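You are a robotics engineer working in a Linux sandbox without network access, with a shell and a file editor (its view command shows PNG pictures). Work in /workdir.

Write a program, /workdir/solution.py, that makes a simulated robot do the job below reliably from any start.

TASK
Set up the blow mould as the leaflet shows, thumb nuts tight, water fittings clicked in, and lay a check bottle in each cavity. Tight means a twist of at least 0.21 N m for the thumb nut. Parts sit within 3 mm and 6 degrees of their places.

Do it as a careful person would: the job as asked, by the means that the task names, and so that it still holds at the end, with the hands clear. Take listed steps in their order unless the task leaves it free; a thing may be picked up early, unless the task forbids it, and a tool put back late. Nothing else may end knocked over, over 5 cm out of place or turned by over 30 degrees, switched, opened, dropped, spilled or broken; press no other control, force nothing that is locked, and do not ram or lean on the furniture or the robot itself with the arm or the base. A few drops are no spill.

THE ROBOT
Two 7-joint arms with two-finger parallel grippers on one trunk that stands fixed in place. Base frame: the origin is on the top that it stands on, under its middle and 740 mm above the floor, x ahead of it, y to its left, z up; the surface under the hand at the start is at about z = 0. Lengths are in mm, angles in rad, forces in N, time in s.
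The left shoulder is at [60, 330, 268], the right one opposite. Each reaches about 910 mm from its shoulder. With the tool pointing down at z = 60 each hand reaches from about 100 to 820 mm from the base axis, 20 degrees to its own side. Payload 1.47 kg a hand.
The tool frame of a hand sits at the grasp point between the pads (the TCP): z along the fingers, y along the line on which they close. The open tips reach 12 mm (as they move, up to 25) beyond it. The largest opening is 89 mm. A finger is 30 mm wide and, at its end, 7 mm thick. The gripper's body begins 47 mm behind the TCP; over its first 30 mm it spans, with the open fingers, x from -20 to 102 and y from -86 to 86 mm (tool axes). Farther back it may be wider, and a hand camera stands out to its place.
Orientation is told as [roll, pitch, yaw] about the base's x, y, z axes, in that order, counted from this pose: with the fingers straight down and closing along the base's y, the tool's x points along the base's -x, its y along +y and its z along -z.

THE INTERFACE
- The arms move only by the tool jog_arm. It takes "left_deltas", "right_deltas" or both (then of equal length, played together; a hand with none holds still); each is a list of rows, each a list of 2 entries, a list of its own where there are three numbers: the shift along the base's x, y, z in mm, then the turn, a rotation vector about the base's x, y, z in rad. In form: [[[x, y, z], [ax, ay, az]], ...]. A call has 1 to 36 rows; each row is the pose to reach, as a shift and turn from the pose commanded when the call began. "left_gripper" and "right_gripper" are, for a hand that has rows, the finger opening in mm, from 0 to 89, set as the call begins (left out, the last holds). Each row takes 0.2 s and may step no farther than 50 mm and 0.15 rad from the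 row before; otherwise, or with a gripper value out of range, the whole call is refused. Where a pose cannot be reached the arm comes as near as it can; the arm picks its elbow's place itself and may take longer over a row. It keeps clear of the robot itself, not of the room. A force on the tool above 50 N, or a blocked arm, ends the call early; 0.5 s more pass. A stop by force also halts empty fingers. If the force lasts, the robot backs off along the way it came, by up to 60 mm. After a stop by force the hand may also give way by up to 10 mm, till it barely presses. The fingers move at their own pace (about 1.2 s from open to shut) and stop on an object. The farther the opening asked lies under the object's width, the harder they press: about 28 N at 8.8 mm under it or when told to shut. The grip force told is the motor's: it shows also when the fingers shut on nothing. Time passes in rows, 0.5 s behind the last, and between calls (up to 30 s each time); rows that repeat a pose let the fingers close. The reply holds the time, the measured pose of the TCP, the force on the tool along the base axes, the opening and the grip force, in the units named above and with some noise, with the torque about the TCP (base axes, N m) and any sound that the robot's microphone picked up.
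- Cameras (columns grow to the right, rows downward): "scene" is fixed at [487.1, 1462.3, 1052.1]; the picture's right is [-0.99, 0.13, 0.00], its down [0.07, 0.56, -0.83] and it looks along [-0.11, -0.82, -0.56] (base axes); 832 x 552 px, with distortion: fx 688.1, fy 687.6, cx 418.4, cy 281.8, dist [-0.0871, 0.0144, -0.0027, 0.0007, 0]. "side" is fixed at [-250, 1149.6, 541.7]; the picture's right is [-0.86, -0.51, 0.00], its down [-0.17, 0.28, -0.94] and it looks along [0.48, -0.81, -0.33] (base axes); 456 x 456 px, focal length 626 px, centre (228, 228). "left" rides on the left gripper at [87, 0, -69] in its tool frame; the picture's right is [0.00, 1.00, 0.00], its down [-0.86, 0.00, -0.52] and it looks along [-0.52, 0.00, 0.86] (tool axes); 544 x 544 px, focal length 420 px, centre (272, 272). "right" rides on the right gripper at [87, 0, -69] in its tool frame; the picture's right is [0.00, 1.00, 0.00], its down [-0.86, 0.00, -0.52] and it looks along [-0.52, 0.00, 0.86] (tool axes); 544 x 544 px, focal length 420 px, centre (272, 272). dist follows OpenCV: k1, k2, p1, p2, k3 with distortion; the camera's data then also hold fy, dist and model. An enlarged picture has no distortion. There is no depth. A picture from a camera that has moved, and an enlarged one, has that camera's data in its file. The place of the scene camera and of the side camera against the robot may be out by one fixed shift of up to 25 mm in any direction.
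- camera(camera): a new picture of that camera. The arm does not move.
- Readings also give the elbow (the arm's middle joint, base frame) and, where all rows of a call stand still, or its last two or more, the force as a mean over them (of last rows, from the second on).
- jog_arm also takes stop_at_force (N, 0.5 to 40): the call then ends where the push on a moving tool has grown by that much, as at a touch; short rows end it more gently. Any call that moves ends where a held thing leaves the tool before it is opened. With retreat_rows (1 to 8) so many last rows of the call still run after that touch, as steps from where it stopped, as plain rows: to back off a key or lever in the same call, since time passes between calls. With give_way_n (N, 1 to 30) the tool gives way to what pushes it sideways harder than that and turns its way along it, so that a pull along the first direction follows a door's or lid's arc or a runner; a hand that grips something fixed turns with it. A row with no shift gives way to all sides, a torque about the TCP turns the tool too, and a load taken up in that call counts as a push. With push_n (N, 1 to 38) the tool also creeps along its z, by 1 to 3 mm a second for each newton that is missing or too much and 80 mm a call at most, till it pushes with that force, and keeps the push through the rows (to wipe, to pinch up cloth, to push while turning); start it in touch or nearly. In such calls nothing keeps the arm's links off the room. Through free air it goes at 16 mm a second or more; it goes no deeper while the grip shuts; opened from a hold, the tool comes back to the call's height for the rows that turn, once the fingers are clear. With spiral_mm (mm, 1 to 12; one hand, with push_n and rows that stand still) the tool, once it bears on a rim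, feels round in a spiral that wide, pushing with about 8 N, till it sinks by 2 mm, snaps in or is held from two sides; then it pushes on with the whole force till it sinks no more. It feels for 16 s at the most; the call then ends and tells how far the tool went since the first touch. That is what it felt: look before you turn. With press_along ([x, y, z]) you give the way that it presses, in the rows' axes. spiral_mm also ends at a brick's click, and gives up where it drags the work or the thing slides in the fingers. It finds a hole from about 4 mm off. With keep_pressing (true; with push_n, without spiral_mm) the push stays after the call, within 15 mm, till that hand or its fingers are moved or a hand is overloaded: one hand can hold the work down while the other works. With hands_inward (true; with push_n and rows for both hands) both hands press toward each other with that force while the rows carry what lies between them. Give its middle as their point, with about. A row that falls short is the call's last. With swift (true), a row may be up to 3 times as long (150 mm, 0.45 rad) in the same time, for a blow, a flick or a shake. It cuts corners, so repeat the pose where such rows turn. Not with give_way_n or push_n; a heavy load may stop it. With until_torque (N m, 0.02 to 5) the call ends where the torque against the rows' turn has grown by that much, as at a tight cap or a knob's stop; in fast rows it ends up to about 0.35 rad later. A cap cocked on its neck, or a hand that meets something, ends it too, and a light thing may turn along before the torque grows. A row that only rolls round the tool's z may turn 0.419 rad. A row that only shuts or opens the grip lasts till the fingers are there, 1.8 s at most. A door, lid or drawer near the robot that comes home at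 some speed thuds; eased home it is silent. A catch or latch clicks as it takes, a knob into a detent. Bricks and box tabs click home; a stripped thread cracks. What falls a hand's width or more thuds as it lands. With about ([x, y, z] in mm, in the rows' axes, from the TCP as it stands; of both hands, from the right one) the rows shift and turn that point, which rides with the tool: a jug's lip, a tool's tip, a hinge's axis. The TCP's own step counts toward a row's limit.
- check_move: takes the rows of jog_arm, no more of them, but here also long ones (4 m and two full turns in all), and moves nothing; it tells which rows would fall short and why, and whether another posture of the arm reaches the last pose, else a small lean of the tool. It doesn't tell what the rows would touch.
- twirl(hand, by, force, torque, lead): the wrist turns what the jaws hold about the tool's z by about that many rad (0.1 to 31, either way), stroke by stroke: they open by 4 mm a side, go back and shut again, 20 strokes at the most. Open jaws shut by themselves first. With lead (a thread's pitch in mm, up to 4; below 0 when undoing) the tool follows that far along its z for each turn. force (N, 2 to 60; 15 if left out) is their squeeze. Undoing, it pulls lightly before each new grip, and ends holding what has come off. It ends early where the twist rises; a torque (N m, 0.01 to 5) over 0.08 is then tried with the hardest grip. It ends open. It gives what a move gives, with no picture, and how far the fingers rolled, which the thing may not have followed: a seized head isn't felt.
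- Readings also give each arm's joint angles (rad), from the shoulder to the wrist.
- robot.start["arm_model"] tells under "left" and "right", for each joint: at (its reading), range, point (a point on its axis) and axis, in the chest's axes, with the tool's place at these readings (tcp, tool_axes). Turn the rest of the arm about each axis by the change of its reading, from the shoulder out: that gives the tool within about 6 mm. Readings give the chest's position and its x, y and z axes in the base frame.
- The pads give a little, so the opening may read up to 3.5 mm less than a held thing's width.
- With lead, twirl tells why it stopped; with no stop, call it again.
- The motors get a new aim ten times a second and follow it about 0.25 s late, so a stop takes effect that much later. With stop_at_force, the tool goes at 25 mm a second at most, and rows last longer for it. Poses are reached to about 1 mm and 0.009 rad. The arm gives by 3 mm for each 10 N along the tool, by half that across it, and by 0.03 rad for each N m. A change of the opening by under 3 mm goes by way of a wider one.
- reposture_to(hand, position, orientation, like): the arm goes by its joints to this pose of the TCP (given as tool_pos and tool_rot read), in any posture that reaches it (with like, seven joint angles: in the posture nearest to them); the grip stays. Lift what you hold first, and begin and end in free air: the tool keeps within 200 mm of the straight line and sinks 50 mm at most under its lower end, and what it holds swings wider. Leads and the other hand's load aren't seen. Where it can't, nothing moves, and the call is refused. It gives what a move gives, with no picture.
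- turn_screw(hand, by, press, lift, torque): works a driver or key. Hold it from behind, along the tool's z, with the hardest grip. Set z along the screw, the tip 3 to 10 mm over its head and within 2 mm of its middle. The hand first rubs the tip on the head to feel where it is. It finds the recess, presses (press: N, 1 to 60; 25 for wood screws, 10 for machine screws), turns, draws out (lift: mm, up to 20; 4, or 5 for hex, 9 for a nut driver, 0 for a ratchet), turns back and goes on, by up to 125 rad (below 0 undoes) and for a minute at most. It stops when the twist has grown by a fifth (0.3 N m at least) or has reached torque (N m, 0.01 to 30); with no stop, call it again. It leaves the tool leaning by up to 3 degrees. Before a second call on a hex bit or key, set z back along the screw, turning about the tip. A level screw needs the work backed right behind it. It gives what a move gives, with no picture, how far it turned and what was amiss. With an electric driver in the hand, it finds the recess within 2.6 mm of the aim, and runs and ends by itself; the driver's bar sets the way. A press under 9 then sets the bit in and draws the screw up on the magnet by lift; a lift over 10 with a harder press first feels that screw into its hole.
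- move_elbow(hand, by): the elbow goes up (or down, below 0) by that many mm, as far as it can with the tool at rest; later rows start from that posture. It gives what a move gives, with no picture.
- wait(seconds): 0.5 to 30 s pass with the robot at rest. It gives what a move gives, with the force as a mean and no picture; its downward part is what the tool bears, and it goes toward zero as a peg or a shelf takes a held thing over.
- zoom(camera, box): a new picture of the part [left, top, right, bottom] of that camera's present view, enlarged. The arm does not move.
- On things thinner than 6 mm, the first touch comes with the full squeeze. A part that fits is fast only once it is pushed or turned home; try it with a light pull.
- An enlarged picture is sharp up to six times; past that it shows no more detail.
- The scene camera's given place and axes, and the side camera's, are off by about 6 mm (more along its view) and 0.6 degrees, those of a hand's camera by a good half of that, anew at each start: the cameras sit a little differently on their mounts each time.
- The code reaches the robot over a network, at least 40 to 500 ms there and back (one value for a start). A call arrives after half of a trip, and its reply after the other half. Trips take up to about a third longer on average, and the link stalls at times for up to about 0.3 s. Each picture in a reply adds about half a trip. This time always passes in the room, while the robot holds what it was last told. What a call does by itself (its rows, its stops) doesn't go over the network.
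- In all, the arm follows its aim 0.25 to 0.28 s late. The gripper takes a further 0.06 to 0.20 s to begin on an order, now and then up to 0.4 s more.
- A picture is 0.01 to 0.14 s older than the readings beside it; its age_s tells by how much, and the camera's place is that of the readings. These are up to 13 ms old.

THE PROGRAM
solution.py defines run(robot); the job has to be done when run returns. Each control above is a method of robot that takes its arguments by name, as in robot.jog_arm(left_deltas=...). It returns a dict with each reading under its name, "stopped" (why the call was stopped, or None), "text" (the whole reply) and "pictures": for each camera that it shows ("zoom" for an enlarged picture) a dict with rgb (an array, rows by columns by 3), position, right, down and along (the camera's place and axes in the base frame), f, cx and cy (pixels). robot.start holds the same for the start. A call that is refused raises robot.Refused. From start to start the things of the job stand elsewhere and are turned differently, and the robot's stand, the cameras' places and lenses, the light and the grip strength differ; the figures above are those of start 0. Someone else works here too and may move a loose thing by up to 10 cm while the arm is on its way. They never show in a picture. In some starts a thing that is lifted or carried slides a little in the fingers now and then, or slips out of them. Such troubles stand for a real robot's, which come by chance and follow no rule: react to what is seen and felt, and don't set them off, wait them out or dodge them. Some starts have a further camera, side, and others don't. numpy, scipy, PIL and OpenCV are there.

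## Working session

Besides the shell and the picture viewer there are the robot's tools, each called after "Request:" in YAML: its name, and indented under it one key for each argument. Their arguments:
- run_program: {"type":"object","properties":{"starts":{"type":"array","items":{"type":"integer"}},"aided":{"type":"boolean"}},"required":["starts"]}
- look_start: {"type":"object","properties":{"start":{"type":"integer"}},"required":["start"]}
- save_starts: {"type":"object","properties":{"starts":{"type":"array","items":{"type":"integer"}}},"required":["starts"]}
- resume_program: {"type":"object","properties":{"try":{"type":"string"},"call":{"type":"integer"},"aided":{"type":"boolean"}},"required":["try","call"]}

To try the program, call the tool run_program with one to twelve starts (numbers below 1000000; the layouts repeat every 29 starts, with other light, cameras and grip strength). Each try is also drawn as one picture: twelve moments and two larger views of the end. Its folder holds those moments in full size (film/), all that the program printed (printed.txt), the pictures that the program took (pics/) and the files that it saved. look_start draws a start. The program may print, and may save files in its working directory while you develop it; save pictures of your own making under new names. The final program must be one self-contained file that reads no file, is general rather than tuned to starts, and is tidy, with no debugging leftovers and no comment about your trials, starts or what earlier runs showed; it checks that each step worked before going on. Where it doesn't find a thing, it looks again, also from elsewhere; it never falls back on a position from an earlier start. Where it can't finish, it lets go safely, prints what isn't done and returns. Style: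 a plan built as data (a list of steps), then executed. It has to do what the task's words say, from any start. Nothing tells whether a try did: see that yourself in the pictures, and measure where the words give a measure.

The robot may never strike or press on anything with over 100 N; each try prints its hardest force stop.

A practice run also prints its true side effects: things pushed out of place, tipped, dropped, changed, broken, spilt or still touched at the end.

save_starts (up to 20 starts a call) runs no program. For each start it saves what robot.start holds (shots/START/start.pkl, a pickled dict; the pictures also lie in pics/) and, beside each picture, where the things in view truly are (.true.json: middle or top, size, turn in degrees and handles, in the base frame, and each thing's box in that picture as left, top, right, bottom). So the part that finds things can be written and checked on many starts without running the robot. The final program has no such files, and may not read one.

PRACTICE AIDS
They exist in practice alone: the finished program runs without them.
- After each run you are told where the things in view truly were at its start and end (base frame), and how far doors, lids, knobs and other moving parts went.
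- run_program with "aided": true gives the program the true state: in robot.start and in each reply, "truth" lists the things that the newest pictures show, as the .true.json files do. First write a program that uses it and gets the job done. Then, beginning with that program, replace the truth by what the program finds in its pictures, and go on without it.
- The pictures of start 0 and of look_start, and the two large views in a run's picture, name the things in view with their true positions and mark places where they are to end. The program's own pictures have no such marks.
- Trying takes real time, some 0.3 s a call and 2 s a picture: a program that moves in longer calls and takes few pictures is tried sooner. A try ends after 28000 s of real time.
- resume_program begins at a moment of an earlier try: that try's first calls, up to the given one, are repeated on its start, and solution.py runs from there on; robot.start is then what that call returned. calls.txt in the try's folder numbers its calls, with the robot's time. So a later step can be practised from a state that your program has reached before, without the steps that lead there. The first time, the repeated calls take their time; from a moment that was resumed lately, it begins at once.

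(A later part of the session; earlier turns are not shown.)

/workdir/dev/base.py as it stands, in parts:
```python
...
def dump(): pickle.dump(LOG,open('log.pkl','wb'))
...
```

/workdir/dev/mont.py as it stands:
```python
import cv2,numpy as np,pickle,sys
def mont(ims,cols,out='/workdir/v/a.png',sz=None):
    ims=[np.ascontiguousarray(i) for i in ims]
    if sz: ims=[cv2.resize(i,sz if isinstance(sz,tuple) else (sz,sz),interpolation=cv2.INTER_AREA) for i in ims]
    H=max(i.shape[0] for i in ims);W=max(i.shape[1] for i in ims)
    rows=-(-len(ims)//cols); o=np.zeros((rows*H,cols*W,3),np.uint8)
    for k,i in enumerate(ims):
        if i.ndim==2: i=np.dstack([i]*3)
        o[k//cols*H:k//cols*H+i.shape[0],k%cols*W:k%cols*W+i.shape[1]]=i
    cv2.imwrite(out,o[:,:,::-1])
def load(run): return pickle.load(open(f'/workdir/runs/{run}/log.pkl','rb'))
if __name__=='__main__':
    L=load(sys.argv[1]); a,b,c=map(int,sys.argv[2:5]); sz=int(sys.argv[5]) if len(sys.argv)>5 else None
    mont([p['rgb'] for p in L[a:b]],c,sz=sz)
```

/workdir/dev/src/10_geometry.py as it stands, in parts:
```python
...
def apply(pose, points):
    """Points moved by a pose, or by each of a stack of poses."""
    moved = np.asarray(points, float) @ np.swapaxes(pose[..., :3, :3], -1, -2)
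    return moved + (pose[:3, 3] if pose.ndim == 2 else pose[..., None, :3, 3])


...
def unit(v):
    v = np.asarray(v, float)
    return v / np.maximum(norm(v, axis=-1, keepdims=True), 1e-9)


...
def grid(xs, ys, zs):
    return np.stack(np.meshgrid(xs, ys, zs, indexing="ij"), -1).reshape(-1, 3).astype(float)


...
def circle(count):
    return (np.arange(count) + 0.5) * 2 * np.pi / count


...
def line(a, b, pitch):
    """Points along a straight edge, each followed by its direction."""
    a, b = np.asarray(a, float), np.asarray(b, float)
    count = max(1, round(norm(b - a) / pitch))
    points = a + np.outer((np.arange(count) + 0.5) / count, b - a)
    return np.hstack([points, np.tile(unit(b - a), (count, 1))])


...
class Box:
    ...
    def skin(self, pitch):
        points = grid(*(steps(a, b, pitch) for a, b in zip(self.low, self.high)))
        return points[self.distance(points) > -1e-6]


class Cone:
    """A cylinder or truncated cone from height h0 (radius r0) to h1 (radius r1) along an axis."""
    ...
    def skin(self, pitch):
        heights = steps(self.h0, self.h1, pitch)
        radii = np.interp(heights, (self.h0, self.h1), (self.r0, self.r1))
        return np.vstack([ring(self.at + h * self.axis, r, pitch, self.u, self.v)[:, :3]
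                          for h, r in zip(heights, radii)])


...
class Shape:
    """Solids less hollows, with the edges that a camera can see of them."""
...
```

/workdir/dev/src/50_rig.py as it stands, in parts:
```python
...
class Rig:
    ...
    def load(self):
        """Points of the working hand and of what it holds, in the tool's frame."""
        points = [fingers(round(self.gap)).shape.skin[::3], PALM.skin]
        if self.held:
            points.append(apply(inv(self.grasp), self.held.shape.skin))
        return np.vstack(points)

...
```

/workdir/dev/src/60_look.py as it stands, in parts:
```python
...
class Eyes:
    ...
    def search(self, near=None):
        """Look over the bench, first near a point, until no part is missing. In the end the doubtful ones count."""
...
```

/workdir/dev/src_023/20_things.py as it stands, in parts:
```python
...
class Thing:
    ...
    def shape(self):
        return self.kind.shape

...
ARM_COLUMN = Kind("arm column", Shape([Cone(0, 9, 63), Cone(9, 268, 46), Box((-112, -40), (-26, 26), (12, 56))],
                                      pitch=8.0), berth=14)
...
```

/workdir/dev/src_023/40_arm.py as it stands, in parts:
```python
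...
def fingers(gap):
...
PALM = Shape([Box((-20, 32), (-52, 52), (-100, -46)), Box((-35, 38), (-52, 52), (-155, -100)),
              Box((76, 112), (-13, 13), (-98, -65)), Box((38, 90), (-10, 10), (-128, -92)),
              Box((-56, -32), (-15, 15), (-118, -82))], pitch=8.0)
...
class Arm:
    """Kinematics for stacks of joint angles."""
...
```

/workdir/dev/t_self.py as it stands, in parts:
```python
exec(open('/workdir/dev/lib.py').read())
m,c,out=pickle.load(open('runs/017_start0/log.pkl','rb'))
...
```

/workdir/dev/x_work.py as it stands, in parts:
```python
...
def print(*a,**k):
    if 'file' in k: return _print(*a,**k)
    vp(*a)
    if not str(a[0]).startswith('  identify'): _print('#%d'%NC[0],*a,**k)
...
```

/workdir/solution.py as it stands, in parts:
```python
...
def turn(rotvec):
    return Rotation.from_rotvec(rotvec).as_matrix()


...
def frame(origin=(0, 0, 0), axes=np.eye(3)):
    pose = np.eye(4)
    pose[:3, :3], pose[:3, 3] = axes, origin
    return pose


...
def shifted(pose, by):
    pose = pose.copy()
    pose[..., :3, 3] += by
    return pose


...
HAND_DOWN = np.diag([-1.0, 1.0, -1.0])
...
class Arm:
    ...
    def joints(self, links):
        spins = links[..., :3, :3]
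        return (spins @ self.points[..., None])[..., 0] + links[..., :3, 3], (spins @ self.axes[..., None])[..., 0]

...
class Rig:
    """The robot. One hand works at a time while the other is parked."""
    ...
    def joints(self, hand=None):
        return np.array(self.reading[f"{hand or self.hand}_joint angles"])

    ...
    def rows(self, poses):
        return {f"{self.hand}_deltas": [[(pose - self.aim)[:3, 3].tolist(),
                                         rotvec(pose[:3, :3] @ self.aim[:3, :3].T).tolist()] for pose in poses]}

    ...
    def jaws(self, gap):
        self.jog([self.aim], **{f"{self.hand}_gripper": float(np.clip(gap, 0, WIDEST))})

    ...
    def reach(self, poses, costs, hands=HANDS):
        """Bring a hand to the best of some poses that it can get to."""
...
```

```bash
cd /workdir; awk '/STEP guide bush on the red/,/STEP guide pin on the blue/' runs/025_start0/verbose.txt | cut -c1-200 | grep -v "jog_a" | head -70;  awk '/STEP body insert on the blue/,/STEP body insert on the red/' runs/025_start0/verbose.txt | cut -c1-200 | grep -v "jog_a" | head -50
```

```text
== STEP guide bush on the red side call 589 real 1665
 move guide bush [ 468. -363.   17.] right c1.8(1.1 0.2 0.2) tilt 0->0 open 14 tip [ 0.  0. 18.] end [333. -77.  27.] 2s
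   #590 repos l    -> [445.2 498.2 295.2] F [0.5 0.5 0.2] gap 88.7 
   #591 repos l    -> [119.  831.8 409. ] F [ 0.4 -0.3 -0.1] gap 88.7 
   #592 repos r    -> [ 421.  -658.7  308.2] F [-0.2  0.6 -0.6] gap 88.8 
   #593 repos r    -> [ 466.5 -362.3  117.4] F [-0.9  0.2 -0.3] gap 88.8 
  sight v147 guide bush shift [-1.25 -0.68  0.  ] turn 0.000 merit 0.84
guide bush on the red side: the guide bush slipped out of the fingers.
   #603 repos r    -> [ 522.4 -307.8  221.4] F [-0.6  0.1  0.5] gap 0.0 
   #606 repos r    -> [ 486.6 -440.4  220.4] F [0.3 0.2 0.1] gap 88.7 
  identify#32 ['bush'] [ 466. -364.   16.] -> None 1.1s
   #608 repos r    -> [ 389.9 -384.7  221.1] F [ 1.4  0.2 -0.2] gap 88.7 
  identify#33 ['bush'] [ 466. -364.   16.] -> None 1.7s
   #610 repos r    -> [ 453.3 -410.5  298.6] F [0.4 0.1 1.1] gap 88.7 
   #611 repos r    -> [ 488.7 -433.9  346.1] F [-0.3  0.1  0.1] gap 88.7 
   #613 repos r    -> [ 486.5 -283.4  346.4] F [-0.1 -0.2 -0.2] gap 88.7 
   #615 repos r    -> [ 467.8 -379.2  289.7] F [-0.7 -0.4 -0.2] gap 88.7 
   #616 repos r    -> [ 404.  -454.6  219.8] F [-1.4  0.2  1. ] gap 88.7 
   #618 repos r    -> [ 535.9 -420.   219.6] F [ 1.2 -0.2  0.6] gap 88.7 
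  identify#34 ['bush'] [ 460. -400.   15.] -> guide bush [ 459.8 -397.9   10.2] tilt 90 merit 0.82 1.0s
   #620 repos r    -> [ 438.7 -321.9  214.9] F [-0.6 -0.5  0.7] gap 88.7 
  identify#35 ['bush'] [ 460. -400.   15.] -> guide bush [ 460.  -398.1   10.5] tilt 90 merit 0.76 1.6s
 move guide bush [ 460. -398.   10.] right c5.7(2.1 2.0 1.6) tilt 15->75 open 6 tip [-5.  0. 33.] end [333. -77.  27.] 2s
   #622 repos r    -> [ 455.7 -420.9  104. ] F [ 0.2  0.2 -0.5] gap 88.7 
  sight v156 guide bush shift [-0.12  0.08  0.  ] turn 0.007 merit 0.86
   #631 repos r    -> [ 454.8 -420.7  129.5] F [-0.6  0.3 -1. ] gap 19.1 
guide bush on the red side: reposture_to was refused: it found no way there; nothing moved.
   #632 repos r    -> [ 455.4 -420.3  104.1] F [-0.2 -0.7  0.2] gap 19.1 
   #638 repos r    -> [ 438.8 -474.9  214.6] F [0.4 0.1 0.1] gap 25.7 
   #641 repos r    -> [ 536.3 -378.6  215.3] F [ 0.9  0.7 -0.6] gap 88.6 
  identify#36 ['bush'] [ 460. -398.   10.] -> guide bush [ 459.7 -398.1    9.9] tilt 90 merit 0.81 0.9s
   #643 repos r    -> [ 403.5 -342.4  214.7] F [0.3 0.3 0.1] gap 88.6 
  identify#37 ['bush'] [ 460. -398.   10.] -> guide bush [ 459.7 -398.1   10. ] tilt 90 merit 0.82 1.4s
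 move guide bush [ 460. -398.   10.] right c6.1(2.5 2.0 1.6) tilt 15->75 open 6 tip [-4.  0. 33.] end [333. -77.  27.] 2s
   #645 repos r    -> [ 455.7 -420.1  106. ] F [0.4 0.  0.8] gap 88.6 
  sight v160 guide bush shift [-0.02 -0.02  0.  ] turn 0.004 merit 0.86
   #653 repos r    -> [ 455.1 -419.9  131.4] F [ 0.6  0.4 -0.2] gap 19.2 
guide bush on the red side: reposture_to was refused: it found no way there; nothing moved.
   #654 repos r    -> [ 455.8 -420.1  105.7] F [ 0.4  0.3 -0.3] gap 19.2 
   #659 repos r    -> [ 439.4 -475.4  215.4] F [-0.3  0.   0.3] gap 25.9 
   #662 repos r    -> [ 535.7 -378.1  214.4] F [-0.2  0.4  0.9] gap 89.0 
  identify#38 ['bush'] [ 460. -398.   10.] -> guide bush [ 459.1 -398.2    9.6] tilt 90 merit 0.83 1.1s
   #664 repos r    -> [ 403.3 -342.7  214.7] F [ 0.4  0.  -0.5] gap 89.0 
  identify#39 ['bush'] [ 460. -398.   10.] -> guide bush [ 459.1 -398.3    9.9] tilt 90 merit 0.81 1.8s
 move guide bush [ 459. -398.   10.] right c6.2(2.5 2.1 1.6) tilt 15->75 open 6 tip [-4.  0. 33.] end [333. -77.  27.] 2s
   #666 repos r    -> [ 455.2 -420.2  105.7] F [-0.5  0.5 -0.1] gap 89.0 
  sight v164 guide bush shift [-0.21  0.2   0.  ] turn 0.000 merit 0.86
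   #675 repos r    -> [ 454.5 -420.9  131.6] F [-0.8  0.1 -0.5] gap 19.3 
guide bush on the red side: reposture_to was refused: it found no way there; nothing moved.
   #676 repos r    -> [ 454.5 -420.3  105.8] F [ 0.4  0.4 -1.1] gap 19.3 
   #681 repos r    -> [ 437.8 -474.7  214.4] F [-0.2  0.1 -0.5] gap 25.3 
   #684 repos r    -> [ 534.6 -377.8  214.1] F [ 1.  -0.4 -0.3] gap 89.0 
  identify#40 ['bush'] [ 459. -399.   10.] -> guide bush [ 458.8 -398.7   10.2] tilt 90 merit 0.82 1.0s
   #686 repos r    -> [ 438.2 -322.8  214.5] F [-0.1  0.2  0.3] gap 89.0 
  identify#41 ['bush'] [ 459. -399.   10.] -> guide bush [ 458.8 -398.7   10.2] tilt 90 merit 0.81 1.7s
 move guide bush [ 459. -399.   10.] right c5.9(2.1 2.2 1.6) tilt 15->75 open 6 tip [-5.  0. 33.] end [333. -77.  27.] 2s
   #688 repos r    -> [ 454.3 -420.9  103.7] F [ 0.1 -0.6  0.1] gap 89.0 
  sight v168 guide bush shift [-0.17 -0.07  0.  ] turn 0.003 merit 0.86
   #697 repos r    -> [ 454.4 -420.4  128.3] F [0. 0. 0.] gap 19.2 
guide bush on the red side: reposture_to was refused: it found no way there; nothing moved.
   #698 repos r    -> [ 454.  -421.2  104.2] F [ 0.7 -0.3  0. ] gap 19.2 
   #704 repos r    -> [ 438.5 -475.4  214.7] F [ 0.  -0.1  0.2] gap 25.7 
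   #707 repos r    -> [ 535.7 -378.5  214.9] F [ 0.9 -0.1 -0.1] gap 88.6 
  identify#42 ['bush'] [ 459. -399.   10.] -> guide bush [ 458.9 -398.6   10. ] tilt 90 merit 0.77 1.0s
   #709 repos r    -> [ 438.4 -322.4  214.2] F [-0.8  0.6 -0.2] gap 88.6 
  identify#43 ['bush'] [ 459. -399.   10.] -> guide bush [ 458.9 -398.5    9.8] tilt 90 merit 0.77 1.7s
 move guide bush [ 459. -399.   10.] right c6.2(2.5 2.1 1.6) tilt 15->75 open 6 tip [-4.  0. 33.] end [333. -77.  27.] 2s
   #711 repos r    -> [ 454.9 -420.4  105.6] F [0.4 0.  0.9] gap 88.6 
  sight v172 guide bush shift [0.19 0.31 0.  ] turn 0.010 merit 0.87
   #720 repos r    -> [ 454.3 -420.   130.9] F [ 0.   0.1 -0.1] gap 19.3 
== STEP body insert on the blue side call 227 real 502
 move body insert [122.  66.  19.] left c1.4(0.9 0.3 0.2) tilt 0->0 open 14 tip [ 0.  0. 21.] end [300. 119.  25.] 1s
   #228 repos l    -> [121.8  66.2 117.2] F [ 0.5  0.1 -0.7] gap 88.8 
  sight v69 body insert shift [-0.39  0.19  0.  ] turn 0.001 merit 0.84
body insert on the blue side: the body insert slipped out of the fingers.
   #237 repos l    -> [198.5  86.4 220.9] F [ 0.  -0.1 -0.1] gap 0.0 
   #240 repos l    -> [142.5 -10.4 220.8] F [0.  0.1 0.5] gap 88.8 
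  identify#18 ['body'] [122.  66.  16.] -> body insert [112.   64.7  19. ] tilt 0 merit 0.86 0.5s
 move body insert [126. 201.  19.] right c1.9(0.9 0.5 0.2) tilt 0->0 open 14 tip [ 0.  0. 21.] end [300. 119.  25.] 2s
   #242 repos l    -> [499.8 349.4 326.4] F [-0.1  0.8 -0.7] gap 88.8 
   #243 repos l    -> [118.5 831.7 408.5] F [ 0.2  0.  -0.7] gap 88.8 
   #244 repos r    -> [ 596.9 -310.2  365.3] F [ 0.3  0.  -0.1] gap 88.7 
body insert on the blue side: reposture_to was refused: it found no way there; nothing moved.
   #245 repos r    -> [200.8 220.7 222.9] F [-0.4  0.3 -0.1] gap 88.7 
   #247 repos r    -> [147.3 124.8 223.8] F [-0.2  0.3 -0.5] gap 88.7 
  identify#19 ['body'] [126. 201.  19.] -> body insert [125.9 199.6  19. ] tilt 0 merit 0.83 0.4s
 move body insert [126. 200.  19.] right c1.8(0.9 0.7 0.2) tilt 0->0 open 14 tip [ 0.  0. 21.] end [300. 119.  25.] 2s
body insert on the blue side: the arm finds no clear way.
   #249 repos r    -> [147.2 123.8 223.9] F [-0.3  0.3 -1. ] gap 88.7 
   #251 repos r    -> [202.1 220.1 223.2] F [-0.4  0.9 -1.7] gap 88.7 
  identify#20 ['body'] [126. 200.  19.] -> body insert [125.9 199.7  19. ] tilt 0 merit 0.85 0.6s
 move body insert [126. 200.  19.] right c3.8(0.9 2.9 0.1) tilt 0->0 open 14 tip [ 0.  0. 21.] end [300. 119.  25.] 2s
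body insert on the blue side: reposture_to was refused: it found no way there; nothing moved.
   #253 repos r    -> [202.1 219.9 223.3] F [-0.4  0.8 -0.1] gap 88.7 
   #255 repos r    -> [146.3 123.3 223.5] F [ 0.9  0.  -0.5] gap 88.7 
  identify#21 ['body'] [126. 200.  19.] -> body insert [126.  199.8  19. ] tilt 0 merit 0.86 0.4s
 move body insert [126. 200.  19.] right c4.3(0.9 3.2 0.2) tilt 0->0 open 14 tip [ 0.  0. 21.] end [300. 119.  25.] 3s
body insert on the blue side: the arm finds no clear way.
   #257 repos r    -> [146.5 123.5 223.6] F [ 0.  -0.2 -0.5] gap 88.7 
   #259 repos r    -> [202.3 220.2 223.9] F [-0.2  0.4  0.4] gap 88.7 
  identify#22 ['body'] [126. 200.  19.] -> body insert [125.9 199.9  19. ] tilt 0 merit 0.88 0.4s
 move body insert [126. 200.  19.] right c6.4(0.9 5.4 0.1) tilt 0->0 open 14 tip [ 0.  0. 21.] end [300. 119.  25.] 7s
body insert on the blue side: reposture_to was refused: it found no way there; nothing moved.
   #261 repos r    -> [202.2 220.2 223.8] F [ 0.  -0.2  0.1] gap 88.7 
   #263 repos r    -> [146.7 124.  223.8] F [ 0.7 -0.1 -0.2] gap 88.7 
  identify#23 ['body'] [126. 200.  19.] -> body insert [125.8 199.9  19. ] tilt 0 merit 0.87 0.4s
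 move body insert [126. 200.  19.] right c6.8(0.9 5.7 0.2) tilt 0->0 open 14 tip [ 0.  0. 21.] end [300. 119.  25.] 8s
body insert on the blue side: the arm finds no clear way.
   #265 repos r    -> [146.7 124.1 223.9] F [ 0.1  0.4 -0.1] gap 88.7 
   #267 repos r    -> [202.3 220.6 223.5] F [-0.1 -0.5 -0.1] gap 88.7 
  identify#24 ['body'] [126. 200.  19.] -> body insert [125.8 199.9  19. ] tilt 0 merit 0.87 0.4s
 move body insert [126. 200.  19.] right c8.9(0.9 7.9 0.1) tilt 0->0 open 14 tip [ 0.  0. 21.] end [300. 119.  25.] 12s
body insert on the blue side: reposture_to was refused: it found no way there; nothing moved.
   #269 repos r    -> [202.4 220.4 223.7] F [ 0.7 -0.2 -1.2] gap 88.7 
   #271 repos r    -> [146.3 123.4 223.6] F [ 1.  -0.7 -0.6] gap 88.7 
  identify#25 ['body'] [126. 200.  19.] -> body insert [125.8 199.9  19. ] tilt 0 merit 0.85 0.4s
 move body insert [126. 200.  19.] right c9.3(0.9 8.2 0.2) tilt 0->0 open 14 tip [ 0.  0. 21.] end [300. 119.  25.] 17s
body insert on the blue side: the arm finds no clear way.
   #273 repos r    -> [146.5 123.6 223.5] F [ 0.2 -0.1  0.2] gap 88.7 
   #275 repos r    -> [202.2 220.3 223.6] F [0.  0.4 0.1] gap 88.7 
```

```bash
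cd /workdir; cat dev/build.py; cat > dev/x_probe.py <<'E'
import pickle,time,re
def run(robot):
    rig=Rig(robot); rng=np.random.default_rng(int(abs(robot.start['left_tool_pos'][0])*10)); out=[]; T0=time.time()
    for pos in ([1500,0,300],[60,-330,150],[400,0,-200]):
        try: print(robot.reposture_to(hand='left',position=pos,orientation=[0,0,0])['text'][:100]) if pos[2]>0 else print(robot.check_move(left_deltas=[[[0,0,-500],[0,0,0]]])['text'])
        except robot.Refused as e: print(pos,e)
    for hand,tg,az0 in (('left',np.array([60,-330.,0]),0.7),('right',np.array([60,-330.,0]),0.3),('right',np.zeros(3),-0.3)):
        for gap in (30,89):
            for rep in range(12 if hand=='left' else 5):
                az=az0+rng.uniform(-.7,.7); out_=np.array([np.cos(az),np.sin(az),0]); yaw=rng.uniform(0,6.28)
                T=frame(tg+out_*260+Z*190,turn(np.cross(Z,out_)*0.4)@turn(Z*yaw)@HAND_DOWN)
                try: rig.reach(T[None],np.zeros(1),[hand])
                except Trouble as e: print(e); continue
                rig.jaws(gap)
                for k in range(22):
                    tilt=rng.choice([0,rng.uniform(0,.7),rng.uniform(0,1.4)]); side=turn(Z*rng.uniform(-.9,.9))@out_
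                    P=frame(tg+out_*230+Z*rng.choice([rng.uniform(3,50),rng.uniform(3,160)]),turn(np.cross(Z,side)*tilt)@turn(Z*(yaw+rng.uniform(-.6,.6)))@HAND_DOWN)
                    poses=[P]+[shifted(P,-out_*(30+6*i)) for i in range(1,30)]+[P]
                    t=time.time(); c=robot.check_move(**rig.rows(poses))['text']
                    out.append(dict(hand=hand,tg=tg,gap=gap,poses=np.array(poses),c=c,q=rig.joints(),t=time.time()-t))
            print(hand,gap,len(out),time.time()-T0)
            pickle.dump((robot.start['arm_model'],robot.start['chest position'],out),open('log.pkl','wb'))
E
python3 dev/build.py x_probe.py; tail -3 solution.py
```

```text
import glob,sys
def source(): return '\n\n'.join(open(f).read().rstrip('\n')+'\n' for f in sorted(glob.glob('/workdir/dev/src/*.py')))
if __name__=='__main__':
    s=source()
    if len(sys.argv)>1: s+="\nexec(open('/workdir/dev/%s').read())\n"%sys.argv[1]
    open('/workdir/solution.py','w').write(s); print(len(s.split('\n')),'lines')
2058 lines
                print(f"Not done: {step.name}.")

exec(open('/workdir/dev/x_probe.py').read())
```

Request:
run_program:
  starts: [2,6]
  aided: true

```text
start 2: the program ran to its end; ended at 245 s after 999 calls; force stops 0; side effects: none; picture: runs/026_start2/film.png
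truly, at the start (base frame, mm): base insert middle [322.0, 279.0, 19.0], turned 147.0 degrees; base insert middle [252.0, 139.0, 19.0], turned -29.0 degrees; body insert middle [406.0, 86.0, 19.0], turned -86.0 degrees; body insert middle [503.0, 69.0, 19.0], turned 45.0 degrees; neck insert middle [110.0, 147.0, 19.0], turned 44.0 degrees; neck insert middle [558.0, 252.0, 19.0], turned -63.0 degrees; clamp bar middle [456.0, -116.0, 16.0], turned -90.0 degrees; guide pin middle [498.0, -488.0, 28.0], turned -114.0 degrees; guide bush middle [345.0, -596.0, 18.0], turned -119.0 degrees; check bottle middle [383.0, -421.0, 42.0], turned -90.0 degrees; clamp bar middle [520.0, -116.0, 16.0], turned -90.0 degrees; guide pin middle [524.0, -364.0, 28.0], turned -123.0 degrees; guide bush middle [465.0, -357.0, 18.0], turned 110.0 degrees; check bottle middle [383.0, -501.0, 42.0], turned -90.0 degrees; thumb nut middle [198.0, -587.0, 7.0], turned -15.0 degrees; blue water fitting middle [399.0, -649.0, 18.0], turned 13.0 degrees
truly, at the end (base frame, mm): base insert middle [322.0, 279.0, 19.0], turned 147.0 degrees; base insert middle [252.0, 139.0, 19.0], turned -29.0 degrees; body insert middle [406.0, 86.0, 19.0], turned -86.0 degrees; body insert middle [503.0, 69.0, 19.0], turned 45.0 degrees; neck insert middle [110.0, 147.0, 19.0], turned 44.0 degrees; neck insert middle [558.0, 252.0, 19.0], turned -63.0 degrees; clamp bar middle [456.0, -116.0, 16.0], turned -90.0 degrees; guide pin middle [498.0, -488.0, 28.0], turned -114.0 degrees; guide bush middle [345.0, -596.0, 18.0], turned -119.0 degrees; check bottle middle [383.0, -421.0, 42.0], turned -90.0 degrees; clamp bar middle [520.0, -116.0, 16.0], turned -90.0 degrees; guide pin middle [524.0, -364.0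, 28.0], turned -123.0 degrees; guide bush middle [465.0, -357.0, 18.0], turned 110.0 degrees; check bottle middle [383.0, -501.0, 42.0], turned -90.0 degrees; thumb nut middle [198.0, -587.0, 7.0], turned -15.0 degrees; blue water fitting middle [399.0, -649.0, 18.0], turned 13.0 degrees
[1500, 0, 300] it found no way there; nothing moved
[60, -330, 150] it found no way there; nothing moved
every row is in reach
left 30 264 383.7973704338074
no hand gets there
no hand gets there
no hand gets there
left 89 462 692.5240535736084
right 30 572 815.2900865077972
right 89 682 934.5341222286224
right 30 792 1066.3981959819794
right 89 902 1184.247406721115

start 6: the program ran to its end; ended at 306 s after 971 calls; force stops 0; side effects: none; picture: runs/026_start6/film.png
truly, at the start (base frame, mm): base insert middle [154.0, 21.0, 19.0], turned -120.0 degrees; base insert middle [449.0, 178.0, 19.0], turned -86.0 degrees; body insert middle [206.0, 221.0, 19.0], turned -120.0 degrees; body insert middle [619.0, 277.0, 19.0], turned 23.0 degrees; neck insert middle [323.0, 244.0, 19.0], turned -45.0 degrees; neck insert middle [58.0, 215.0, 19.0], turned 46.0 degrees; clamp bar middle [453.0, 10.0, 16.0], turned -90.0 degrees; guide pin middle [417.0, -199.0, 28.0], turned 103.0 degrees; guide bush middle [96.0, -190.0, 18.0], turned -34.0 degrees; check bottle middle [383.0, -321.0, 42.0], turned -90.0 degrees; clamp bar middle [517.0, 10.0, 16.0], turned -90.0 degrees; guide pin middle [527.0, -122.0, 28.0], turned 80.0 degrees; guide bush middle [404.0, -491.0, 18.0], turned 78.0 degrees; check bottle middle [383.0, -401.0, 42.0], turned -90.0 degrees; thumb nut middle [301.0, -382.0, 25.0], turned -166.0 degrees; blue water fitting middle [519.0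, -266.0, 18.0], turned 126.0 degrees
truly, at the end (base frame, mm): base insert middle [154.0, 21.0, 19.0], turned -120.0 degrees; base insert middle [449.0, 178.0, 19.0], turned -86.0 degrees; body insert middle [206.0, 221.0, 19.0], turned -120.0 degrees; body insert middle [619.0, 277.0, 19.0], turned 23.0 degrees; neck insert middle [323.0, 244.0, 19.0], turned -45.0 degrees; neck insert middle [58.0, 215.0, 19.0], turned 46.0 degrees; clamp bar middle [453.0, 10.0, 16.0], turned -90.0 degrees; guide pin middle [417.0, -199.0, 28.0], turned 103.0 degrees; guide bush middle [96.0, -190.0, 18.0], turned -34.0 degrees; check bottle middle [383.0, -321.0, 42.0], turned -90.0 degrees; clamp bar middle [517.0, 10.0, 16.0], turned -90.0 degrees; guide pin middle [527.0, -122.0, 28.0], turned 80.0 degrees; guide bush middle [404.0, -491.0, 18.0], turned 78.0 degrees; check bottle middle [383.0, -401.0, 42.0], turned -90.0 degrees; thumb nut middle [301.0, -382.0, 25.0], turned -166.0 degrees; blue water fitting middle [519.0, -266.0, 18.0], turned 126.0 degrees
[1500, 0, 300] it found no way there; nothing moved
[60, -330, 150] it found no way there; nothing moved
every row is in reach
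no hand gets there
no hand gets there
no hand gets there
left 30 198 312.5202932357788
no hand gets there
left 89 440 681.0239899158478
right 30 550 811.5590445995331
right 89 660 933.4953396320343
right 30 770 1069.1128528118134
right 89 880 1202.439450263977
```

```bash
cd /workdir; cat > dev/t_probe.py <<'E'
exec(open('/workdir/dev/lib.py').read())
import re,collections
D=[]
for s in (2,6):
    m,c,out=pickle.load(open(f'runs/026_start{s}/log.pkl','rb'))
    for o in out:
        g=re.search(r'\(row (\d+): (.*?); short by ([\d.]+) mm and ([\d.]+) rad',o['c'])
        o['s']=s
        if not g: o['why']='ok'; o['row']=None; D.append(o); continue
        o['row']=int(g[1]); o['why']=re.sub(r'[\d, ]+ at.*',' limit',g[2]); o['short']=float(g[3]); o['rad']=float(g[4])
        P=o['poses'][o['row']-1]; out_=unit((o['poses'][0]-o['poses'][1])[:3,3])
        o['P']=shifted(P,out_*o['short']); o['out']=out_; D.append(o)
if __name__=='__main__':
    print(collections.Counter((o['hand'],o['tg'][1],o['why']) for o in D))
    print([ (o['row'],o['short'],o['rad']) for o in D if o['row']][:60])
    print(D[0]['c'],D[5]['c'])
    import matplotlib; matplotlib.use('Agg'); import matplotlib.pyplot as plt
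    fig,ax=plt.subplots(2,3,figsize=(16,10))
    col=Thing(ARM_COLUMN,frame((60,-330,0)))
    for j,(hand,ty) in enumerate((('left',-330),('right',-330),('right',0))):
        S=[o for o in D if o['hand']==hand and o['tg'][1]==ty and o['row'] and o['row']>2 and 'meet' in o['why']]
        r=np.array([norm((o['P'][:3,3]-o['tg'])[:2]) for o in S]); z=np.array([o['P'][2,3] for o in S]); t=np.array([np.arccos(-o['P'][2,2]) for o in S]); g=np.array([o['gap'] for o in S])
        for i,gg in enumerate((30,89)):
            sc=ax[i,j].scatter(r[g==gg],z[g==gg],c=t[g==gg],cmap='jet',s=14); ax[i,j].set_title(f'{hand} {ty} gap{gg}'); ax[i,j].grid()
    plt.colorbar(sc); plt.tight_layout(); plt.savefig('v/a.png',dpi=75)
E
python3 dev/t_probe.py
```

```text
Counter({('left', np.float64(-330.0), "the arm would meet the robot's body"): 708, ('right', np.float64(0.0), "the arm would meet the robot's body"): 393, ('right', np.float64(-330.0), "the arm would meet the robot's body"): 330, ('left', np.float64(-330.0), 'the arm would meet the other arm'): 155, ('right', np.float64(-330.0), 'joint limit'): 110, ('right', np.float64(0.0), 'joint limit'): 30, ('left', np.float64(-330.0), 'the arm is stretched'): 22, ('left', np.float64(-330.0), 'joint limit'): 17, ('right', np.float64(0.0), 'ok'): 17})
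[(11, 6.0, 0.0), (7, 9.0, 0.0), (15, 7.0, 0.0), (6, 6.0, 0.0), (6, 6.0, 0.0), (6, 4.0, 0.0), (7, 6.0, 0.0), (12, 4.0, 0.0), (5, 4.0, 0.0), (8, 4.0, 0.0), (16, 8.0, 0.0), (13, 9.0, 0.0), (10, 8.0, 0.0), (12, 6.0, 0.0), (11, 4.0, 0.0), (16, 8.0, 0.0), (5, 4.0, 0.0), (10, 9.0, 0.0), (12, 9.0, 0.0), (9, 8.0, 0.0), (6, 5.0, 0.0), (1, 32.0, 0.122), (18, 3.0, 0.0), (14, 5.0, 0.0), (18, 8.0, 0.0), (17, 6.0, 0.0), (18, 6.0, 0.0), (18, 6.0, 0.0), (19, 5.0, 0.0), (14, 5.0, 0.0), (15, 8.0, 0.0), (17, 3.0, 0.0), (14, 4.0, 0.0), (15, 9.0, 0.0), (15, 7.0, 0.0), (16, 7.0, 0.0), (19, 8.0, 0.0), (14, 5.0, 0.0), (15, 6.0, 0.0), (18, 5.0, 0.0), (15, 9.0, 0.0), (15, 7.0, 0.0), (17, 6.0, 0.0), (15, 3.0, 0.0), (18, 6.0, 0.0), (18, 3.0, 0.0), (14, 8.0, 0.0), (16, 8.0, 0.0), (15, 5.0, 0.0), (17, 3.0, 0.0), (20, 8.0, 0.0), (16, 8.0, 0.0), (18, 7.0, 0.0), (18, 4.0, 0.0), (19, 5.0, 0.0), (16, 8.0, 0.0), (18, 6.0, 0.0), (18, 6.0, 0.0), (17, 6.0, 0.0), (24, 8.0, 0.0)]
left hand would fall short: row 11, 12, 13, 14, 15, 16, 17, 18, 19, 20, 21, 22, 23, 24, 25, 26, 27, 28, 29, 30, 31 (row 11: the arm would meet the robot's body; short by 6.0 mm and 0.0 rad; another posture of the arm reaches the last pose) left hand would fall short: row 6, 7, 8, 9, 10, 11, 12, 13, 14, 15, 16, 17, 18, 19, 20, 21, 22, 23, 24, 25, 26, 27, 28, 29, 30, 31 (row 6: the arm would meet the robot's body; short by 4.0 mm and 0.0 rad; another posture of the arm reaches the last pose)Traceback (most recent call last):
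  File "/workdir/dev/t_probe.py", line 17, in <module>
    import matplotlib; matplotlib.use('Agg'); import matplotlib.pyplot as plt
    ^^^^^^^^^^^^^^^^^
ModuleNotFoundError: No module named 'matplotlib'
```

```bash
cd /workdir; cat > dev/plot.py <<'E'
import numpy as np,cv2
def scatter(x,y,c=None,title='',size=(480,400),xl=None,yl=None,r=2):
    im=np.full((size[1],size[0],3),255,np.uint8); x,y=np.asarray(x,float),np.asarray(y,float)
    if not len(x): return im
    xl=xl or (x.min()-1e-6,x.max()+1e-6); yl=yl or (y.min()-1e-6,y.max()+1e-6)
    px=lambda v:(40+(v-xl[0])/(xl[1]-xl[0])*(size[0]-50)); py=lambda v:(size[1]-25-(v-yl[0])/(yl[1]-yl[0])*(size[1]-45))
    def ticks(a,b):
        s=10**np.floor(np.log10((b-a)/4)); s*= 5 if (b-a)/s>25 else 2 if (b-a)/s>10 else 1
        return np.arange(np.ceil(a/s)*s,b,s)
    for t in ticks(*xl): cv2.line(im,(int(px(t)),20),(int(px(t)),size[1]-25),(220,220,220)); cv2.putText(im,'%g'%round(t,4),(int(px(t))-10,size[1]-8),0,.35,(0,0,0))
    for t in ticks(*yl): cv2.line(im,(40,int(py(t))),(size[0]-10,int(py(t))),(220,220,220)); cv2.putText(im,'%g'%round(t,4),(2,int(py(t))+4),0,.35,(0,0,0))
    c=np.zeros(len(x)) if c is None else np.asarray(c,float); cols=cv2.applyColorMap((255*(c-c.min())/(np.ptp(c)+1e-9)).astype(np.uint8)[:,None],cv2.COLORMAP_JET)[:,0]
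    for a,b,k in zip(px(x),py(y),cols): cv2.circle(im,(int(a),int(b)),r,k.tolist(),-1)
    cv2.putText(im,title+' c[%.2g,%.2g]'%(c.min(),c.max()),(45,14),0,.45,(0,0,0)); return im
def save(rows,path='/workdir/v/a.png'): cv2.imwrite(path,np.vstack([np.hstack(r) for r in rows]))
E
python3 - <<'E'
s=open('/workdir/dev/t_probe.py').read()
s=s[:s.index("if __name__")]
open('/workdir/dev/t_probe.py','w').write(s)
exec(s)
from plot import scatter,save
rows=[[],[]]
for j,(hand,ty) in enumerate((('left',-330),('right',-330),('right',0))):
    S=[o for o in D if o['hand']==hand and o['tg'][1]==ty and o['row'] and o['row']>2 and 'meet' in o['why']]
    r=np.array([norm((o['P'][:3,3]-o['tg'])[:2]) for o in S]); z=np.array([o['P'][2,3] for o in S]); t=np.array([np.arccos(-o['P'][2,2]) for o in S]); g=np.array([o['gap'] for o in S])
    for i,gg in enumerate((30,89)):
        rows[i].append(scatter(r[g==gg],z[g==gg],t[g==gg],f'{hand} {ty} gap{gg}',xl=(20,210),yl=(0,165)))
save(rows)
E
```

```text
<stdin>:9: RuntimeWarning: invalid value encountered in arccos
/workdir/dev/plot.py:12: RuntimeWarning: invalid value encountered in cast
  c=np.zeros(len(x)) if c is None else np.asarray(c,float); cols=cv2.applyColorMap((255*(c-c.min())/(np.ptp(c)+1e-9)).astype(np.uint8)[:,None],cv2.COLORMAP_JET)[:,0]
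```

View /workdir/v/a.png

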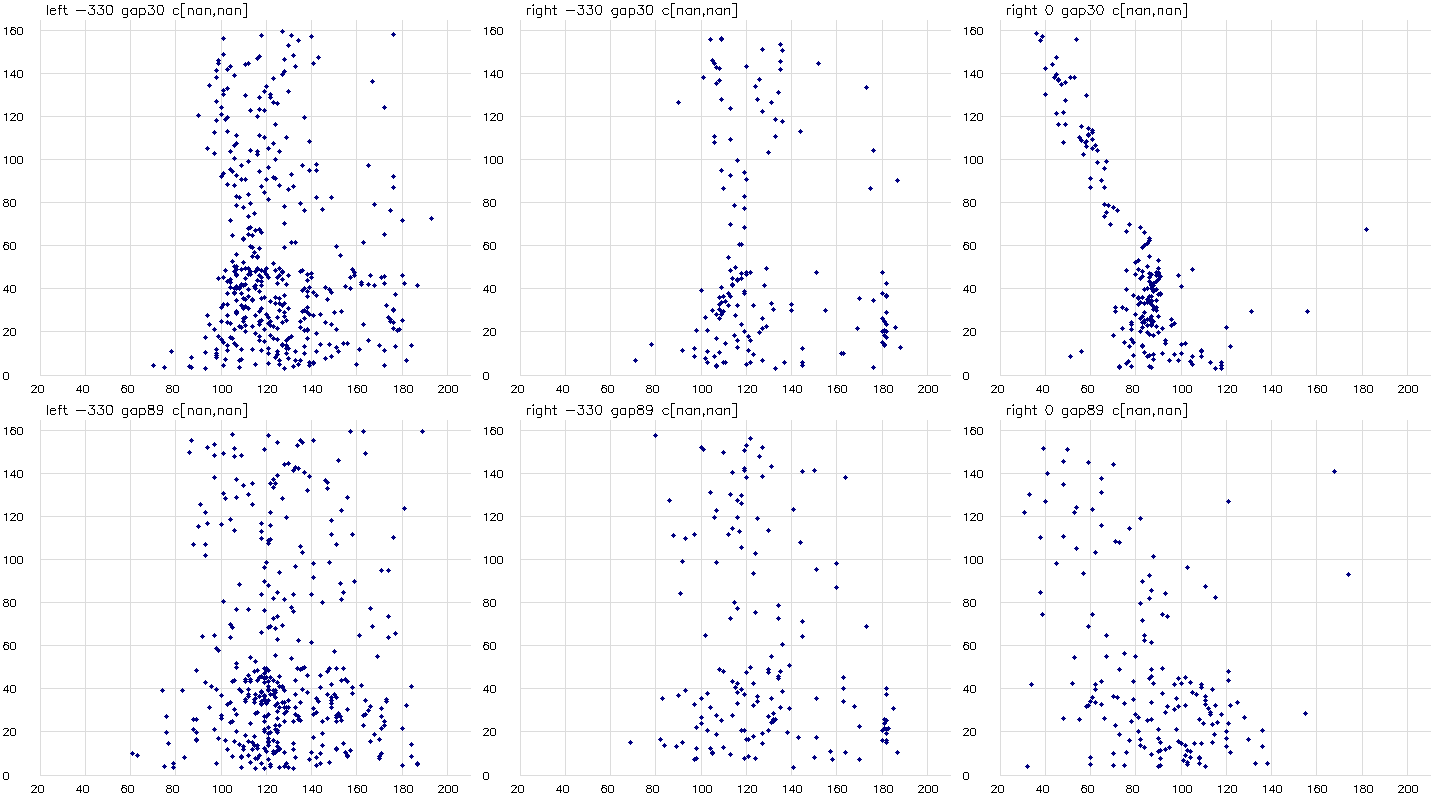

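```bash
cd /workdir; cat > dev/t_tmp.py <<'E'
exec(open('/workdir/dev/t_probe.py').read())
from plot import scatter,save
from scipy.optimize import least_squares
rows=[[],[]]
WR=Shape([Cone(-290,-155,38)],pitch=8.0)
for j,(ty,) in enumerate(((-330,),(0,))):
    S=[o for o in D if o['tg'][1]==ty and o['row'] and o['row']>2 and 'body' in o['why'] and o['short']<12]
    pts=[]
    for o in S:
        L=np.vstack([fingers(o['gap']).shape.skin,PALM.skin,WR.skin]); part=np.r_[np.zeros(len(fingers(o['gap']).shape.skin)),np.ones(len(PALM.skin)),2*np.ones(len(WR.skin))]
        W=apply(o['P'],L)-o['tg']; r=norm(W[:,:2],axis=1); k=r<r.min()+50
        pts.append((r[k],W[k,2],L[k],part[k],W[k]))
    zs=np.array([-60,-30,-15,0,15,30,60,90,120,155,190,230,270,320])
    def res(p,full=False):
        out=[]
        for r,z,L,part,W in pts:
            d=r-np.interp(z,zs,p[:len(zs)]); i=d.argmin(); out.append((d[i],z[i],part[i],*L[i],r[i],np.arctan2(W[i,1],W[i,0])))
        out=np.array(out); return out if full else np.r_[out[:,0],0.05*np.diff(p,2)]
    p=least_squares(res,np.full(len(zs),70.),loss='soft_l1',f_scale=2).x; o=res(p,True)
    print(ty,dict(zip(zs.tolist(),p.round().tolist())),np.percentile(o[:,0],[1,5,25,50,75,95,99]))
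    rows[j]=[scatter(o[:,6],o[:,1],o[:,2],'contact r,z by part',xl=(0,130),yl=(-60,320)),scatter(o[:,5],o[:,0],[s['gap'] for s in S],'tool z vs res',yl=(-25,25)),scatter(o[:,7],o[:,0],o[:,1],'az vs res (c z)',yl=(-25,25))]
save(rows)
E
python3 dev/t_tmp.py
```

```text
-330 {-60: 69.0, -30: 65.0, -15: 52.0, 0: 31.0, 15: 27.0, 30: 79.0, 60: 81.0, 90: 71.0, 120: 64.0, 155: 67.0, 190: 63.0, 230: 63.0, 270: 63.0, 320: 58.0} [-15.59 -11.06  -4.22   0.04   3.8   13.91  48.45]
0 {-60: 59.0, -30: 28.0, -15: 2.0, 0: -4.0, 15: 33.0, 30: 57.0, 60: 37.0, 90: 31.0, 120: 13.0, 155: 5.0, 190: 4.0, 230: 5.0, 270: 2.0, 320: -4.0} [-11.29  -6.03  -1.86  -0.16   1.96   8.11  62.74]
```

View /workdir/v/a.png

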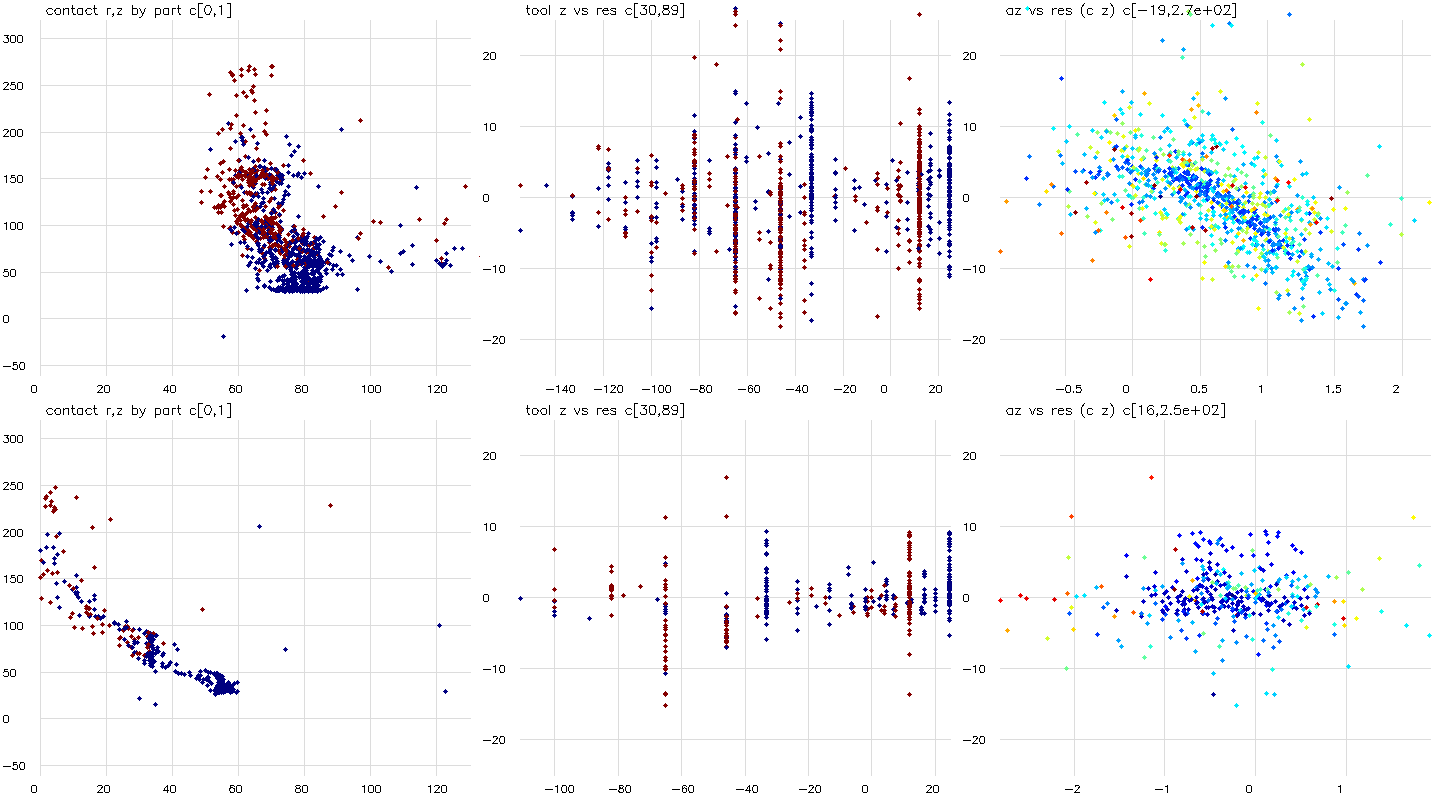

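```bash
cd /workdir; cat > dev/t_tmp.py <<'E'
exec(open('/workdir/dev/t_probe.py').read())
from plot import scatter,save
from scipy.optimize import least_squares
print(Arm({'arm_model':m,'chest position':c},'right').base)
rows=[]
S=[o for o in D if o['tg'][1]==-330 and o['row'] and o['row']>2 and 'meet' in o['why'] and o['short']<12]
pts=[]
for o in S:
    L=np.vstack([fingers(o['gap']).shape.skin[::2],PALM.skin]); part=np.r_[np.zeros(len(fingers(o['gap']).shape.skin[::2])),np.ones(len(PALM.skin))]
    W=apply(o['P'],L)-o['tg']; r=norm(W[:,:2],axis=1); k=r<r.min()+35
    pts.append((W[k],L[k],part[k]))
def res(p,full=False):
    out=[]; B=p.reshape(-1,4)
    for W,L,part in pts:
        d=norm(W[:,None]-B[:,:3],axis=2)-B[:,3]; i,b=np.unravel_index(d.argmin(),d.shape); out.append((d[i,b],W[i,2],part[i],*L[i],b,np.arctan2(W[i,1],W[i,0])))
    out=np.array(out); return out if full else out[:,0]
p=np.array([[10,0,45,72],[0,0,110,64],[0,0,160,64],[0,0,210,64],[0,0,260,64.]]).ravel()
p=least_squares(res,p,loss='cauchy',f_scale=3,max_nfev=25).x; o=res(p,True)
print(p.reshape(-1,4),np.percentile(o[:,0],[1,5,25,50,75,95,99]))
g=np.array([s['gap'] for s in S]); j=np.random.default_rng(0).normal(0,1,len(g))
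save([[scatter(o[:,1],o[:,0],o[:,6],'z vs res by ball',yl=(-25,25)),scatter(o[:,5]+j,o[:,0],g,'tool z vs res',yl=(-25,25)),scatter(o[:,7],o[:,0],o[:,1],'az vs res (c z)',yl=(-25,25))],
 [scatter(o[g==30,3]+j[g==30],abs(o[g==30,4])+j[::-1][g==30],o[g==30,0].clip(-12,12),'x,y gap30'),scatter(o[g==89,3]+j[g==89],abs(o[g==89,4])+j[::-1][g==89],o[g==89,0].clip(-12,12),'x,y gap89'),scatter(o[:,3]+j,o[:,5]+j[::-1],o[:,0].clip(-12,12),'x,z')]])
E
time python3 dev/t_tmp.py
```

```text
[  60.1 -329.9    0. ]
[[  17.34   -0.19   53.52   69.79]
 [  17.32    3.56   99.04   53.07]
 [   3.17   -4.73  160.87   67.89]
 [ 101.07  -30.8   322.05 -153.43]
 [   4.97    8.55  227.7    56.46]] [-11.12  -7.47  -2.89   0.26   3.21  13.02  43.22]
real	0m21.762s
user	0m23.165s
sys	0m0.139s
```

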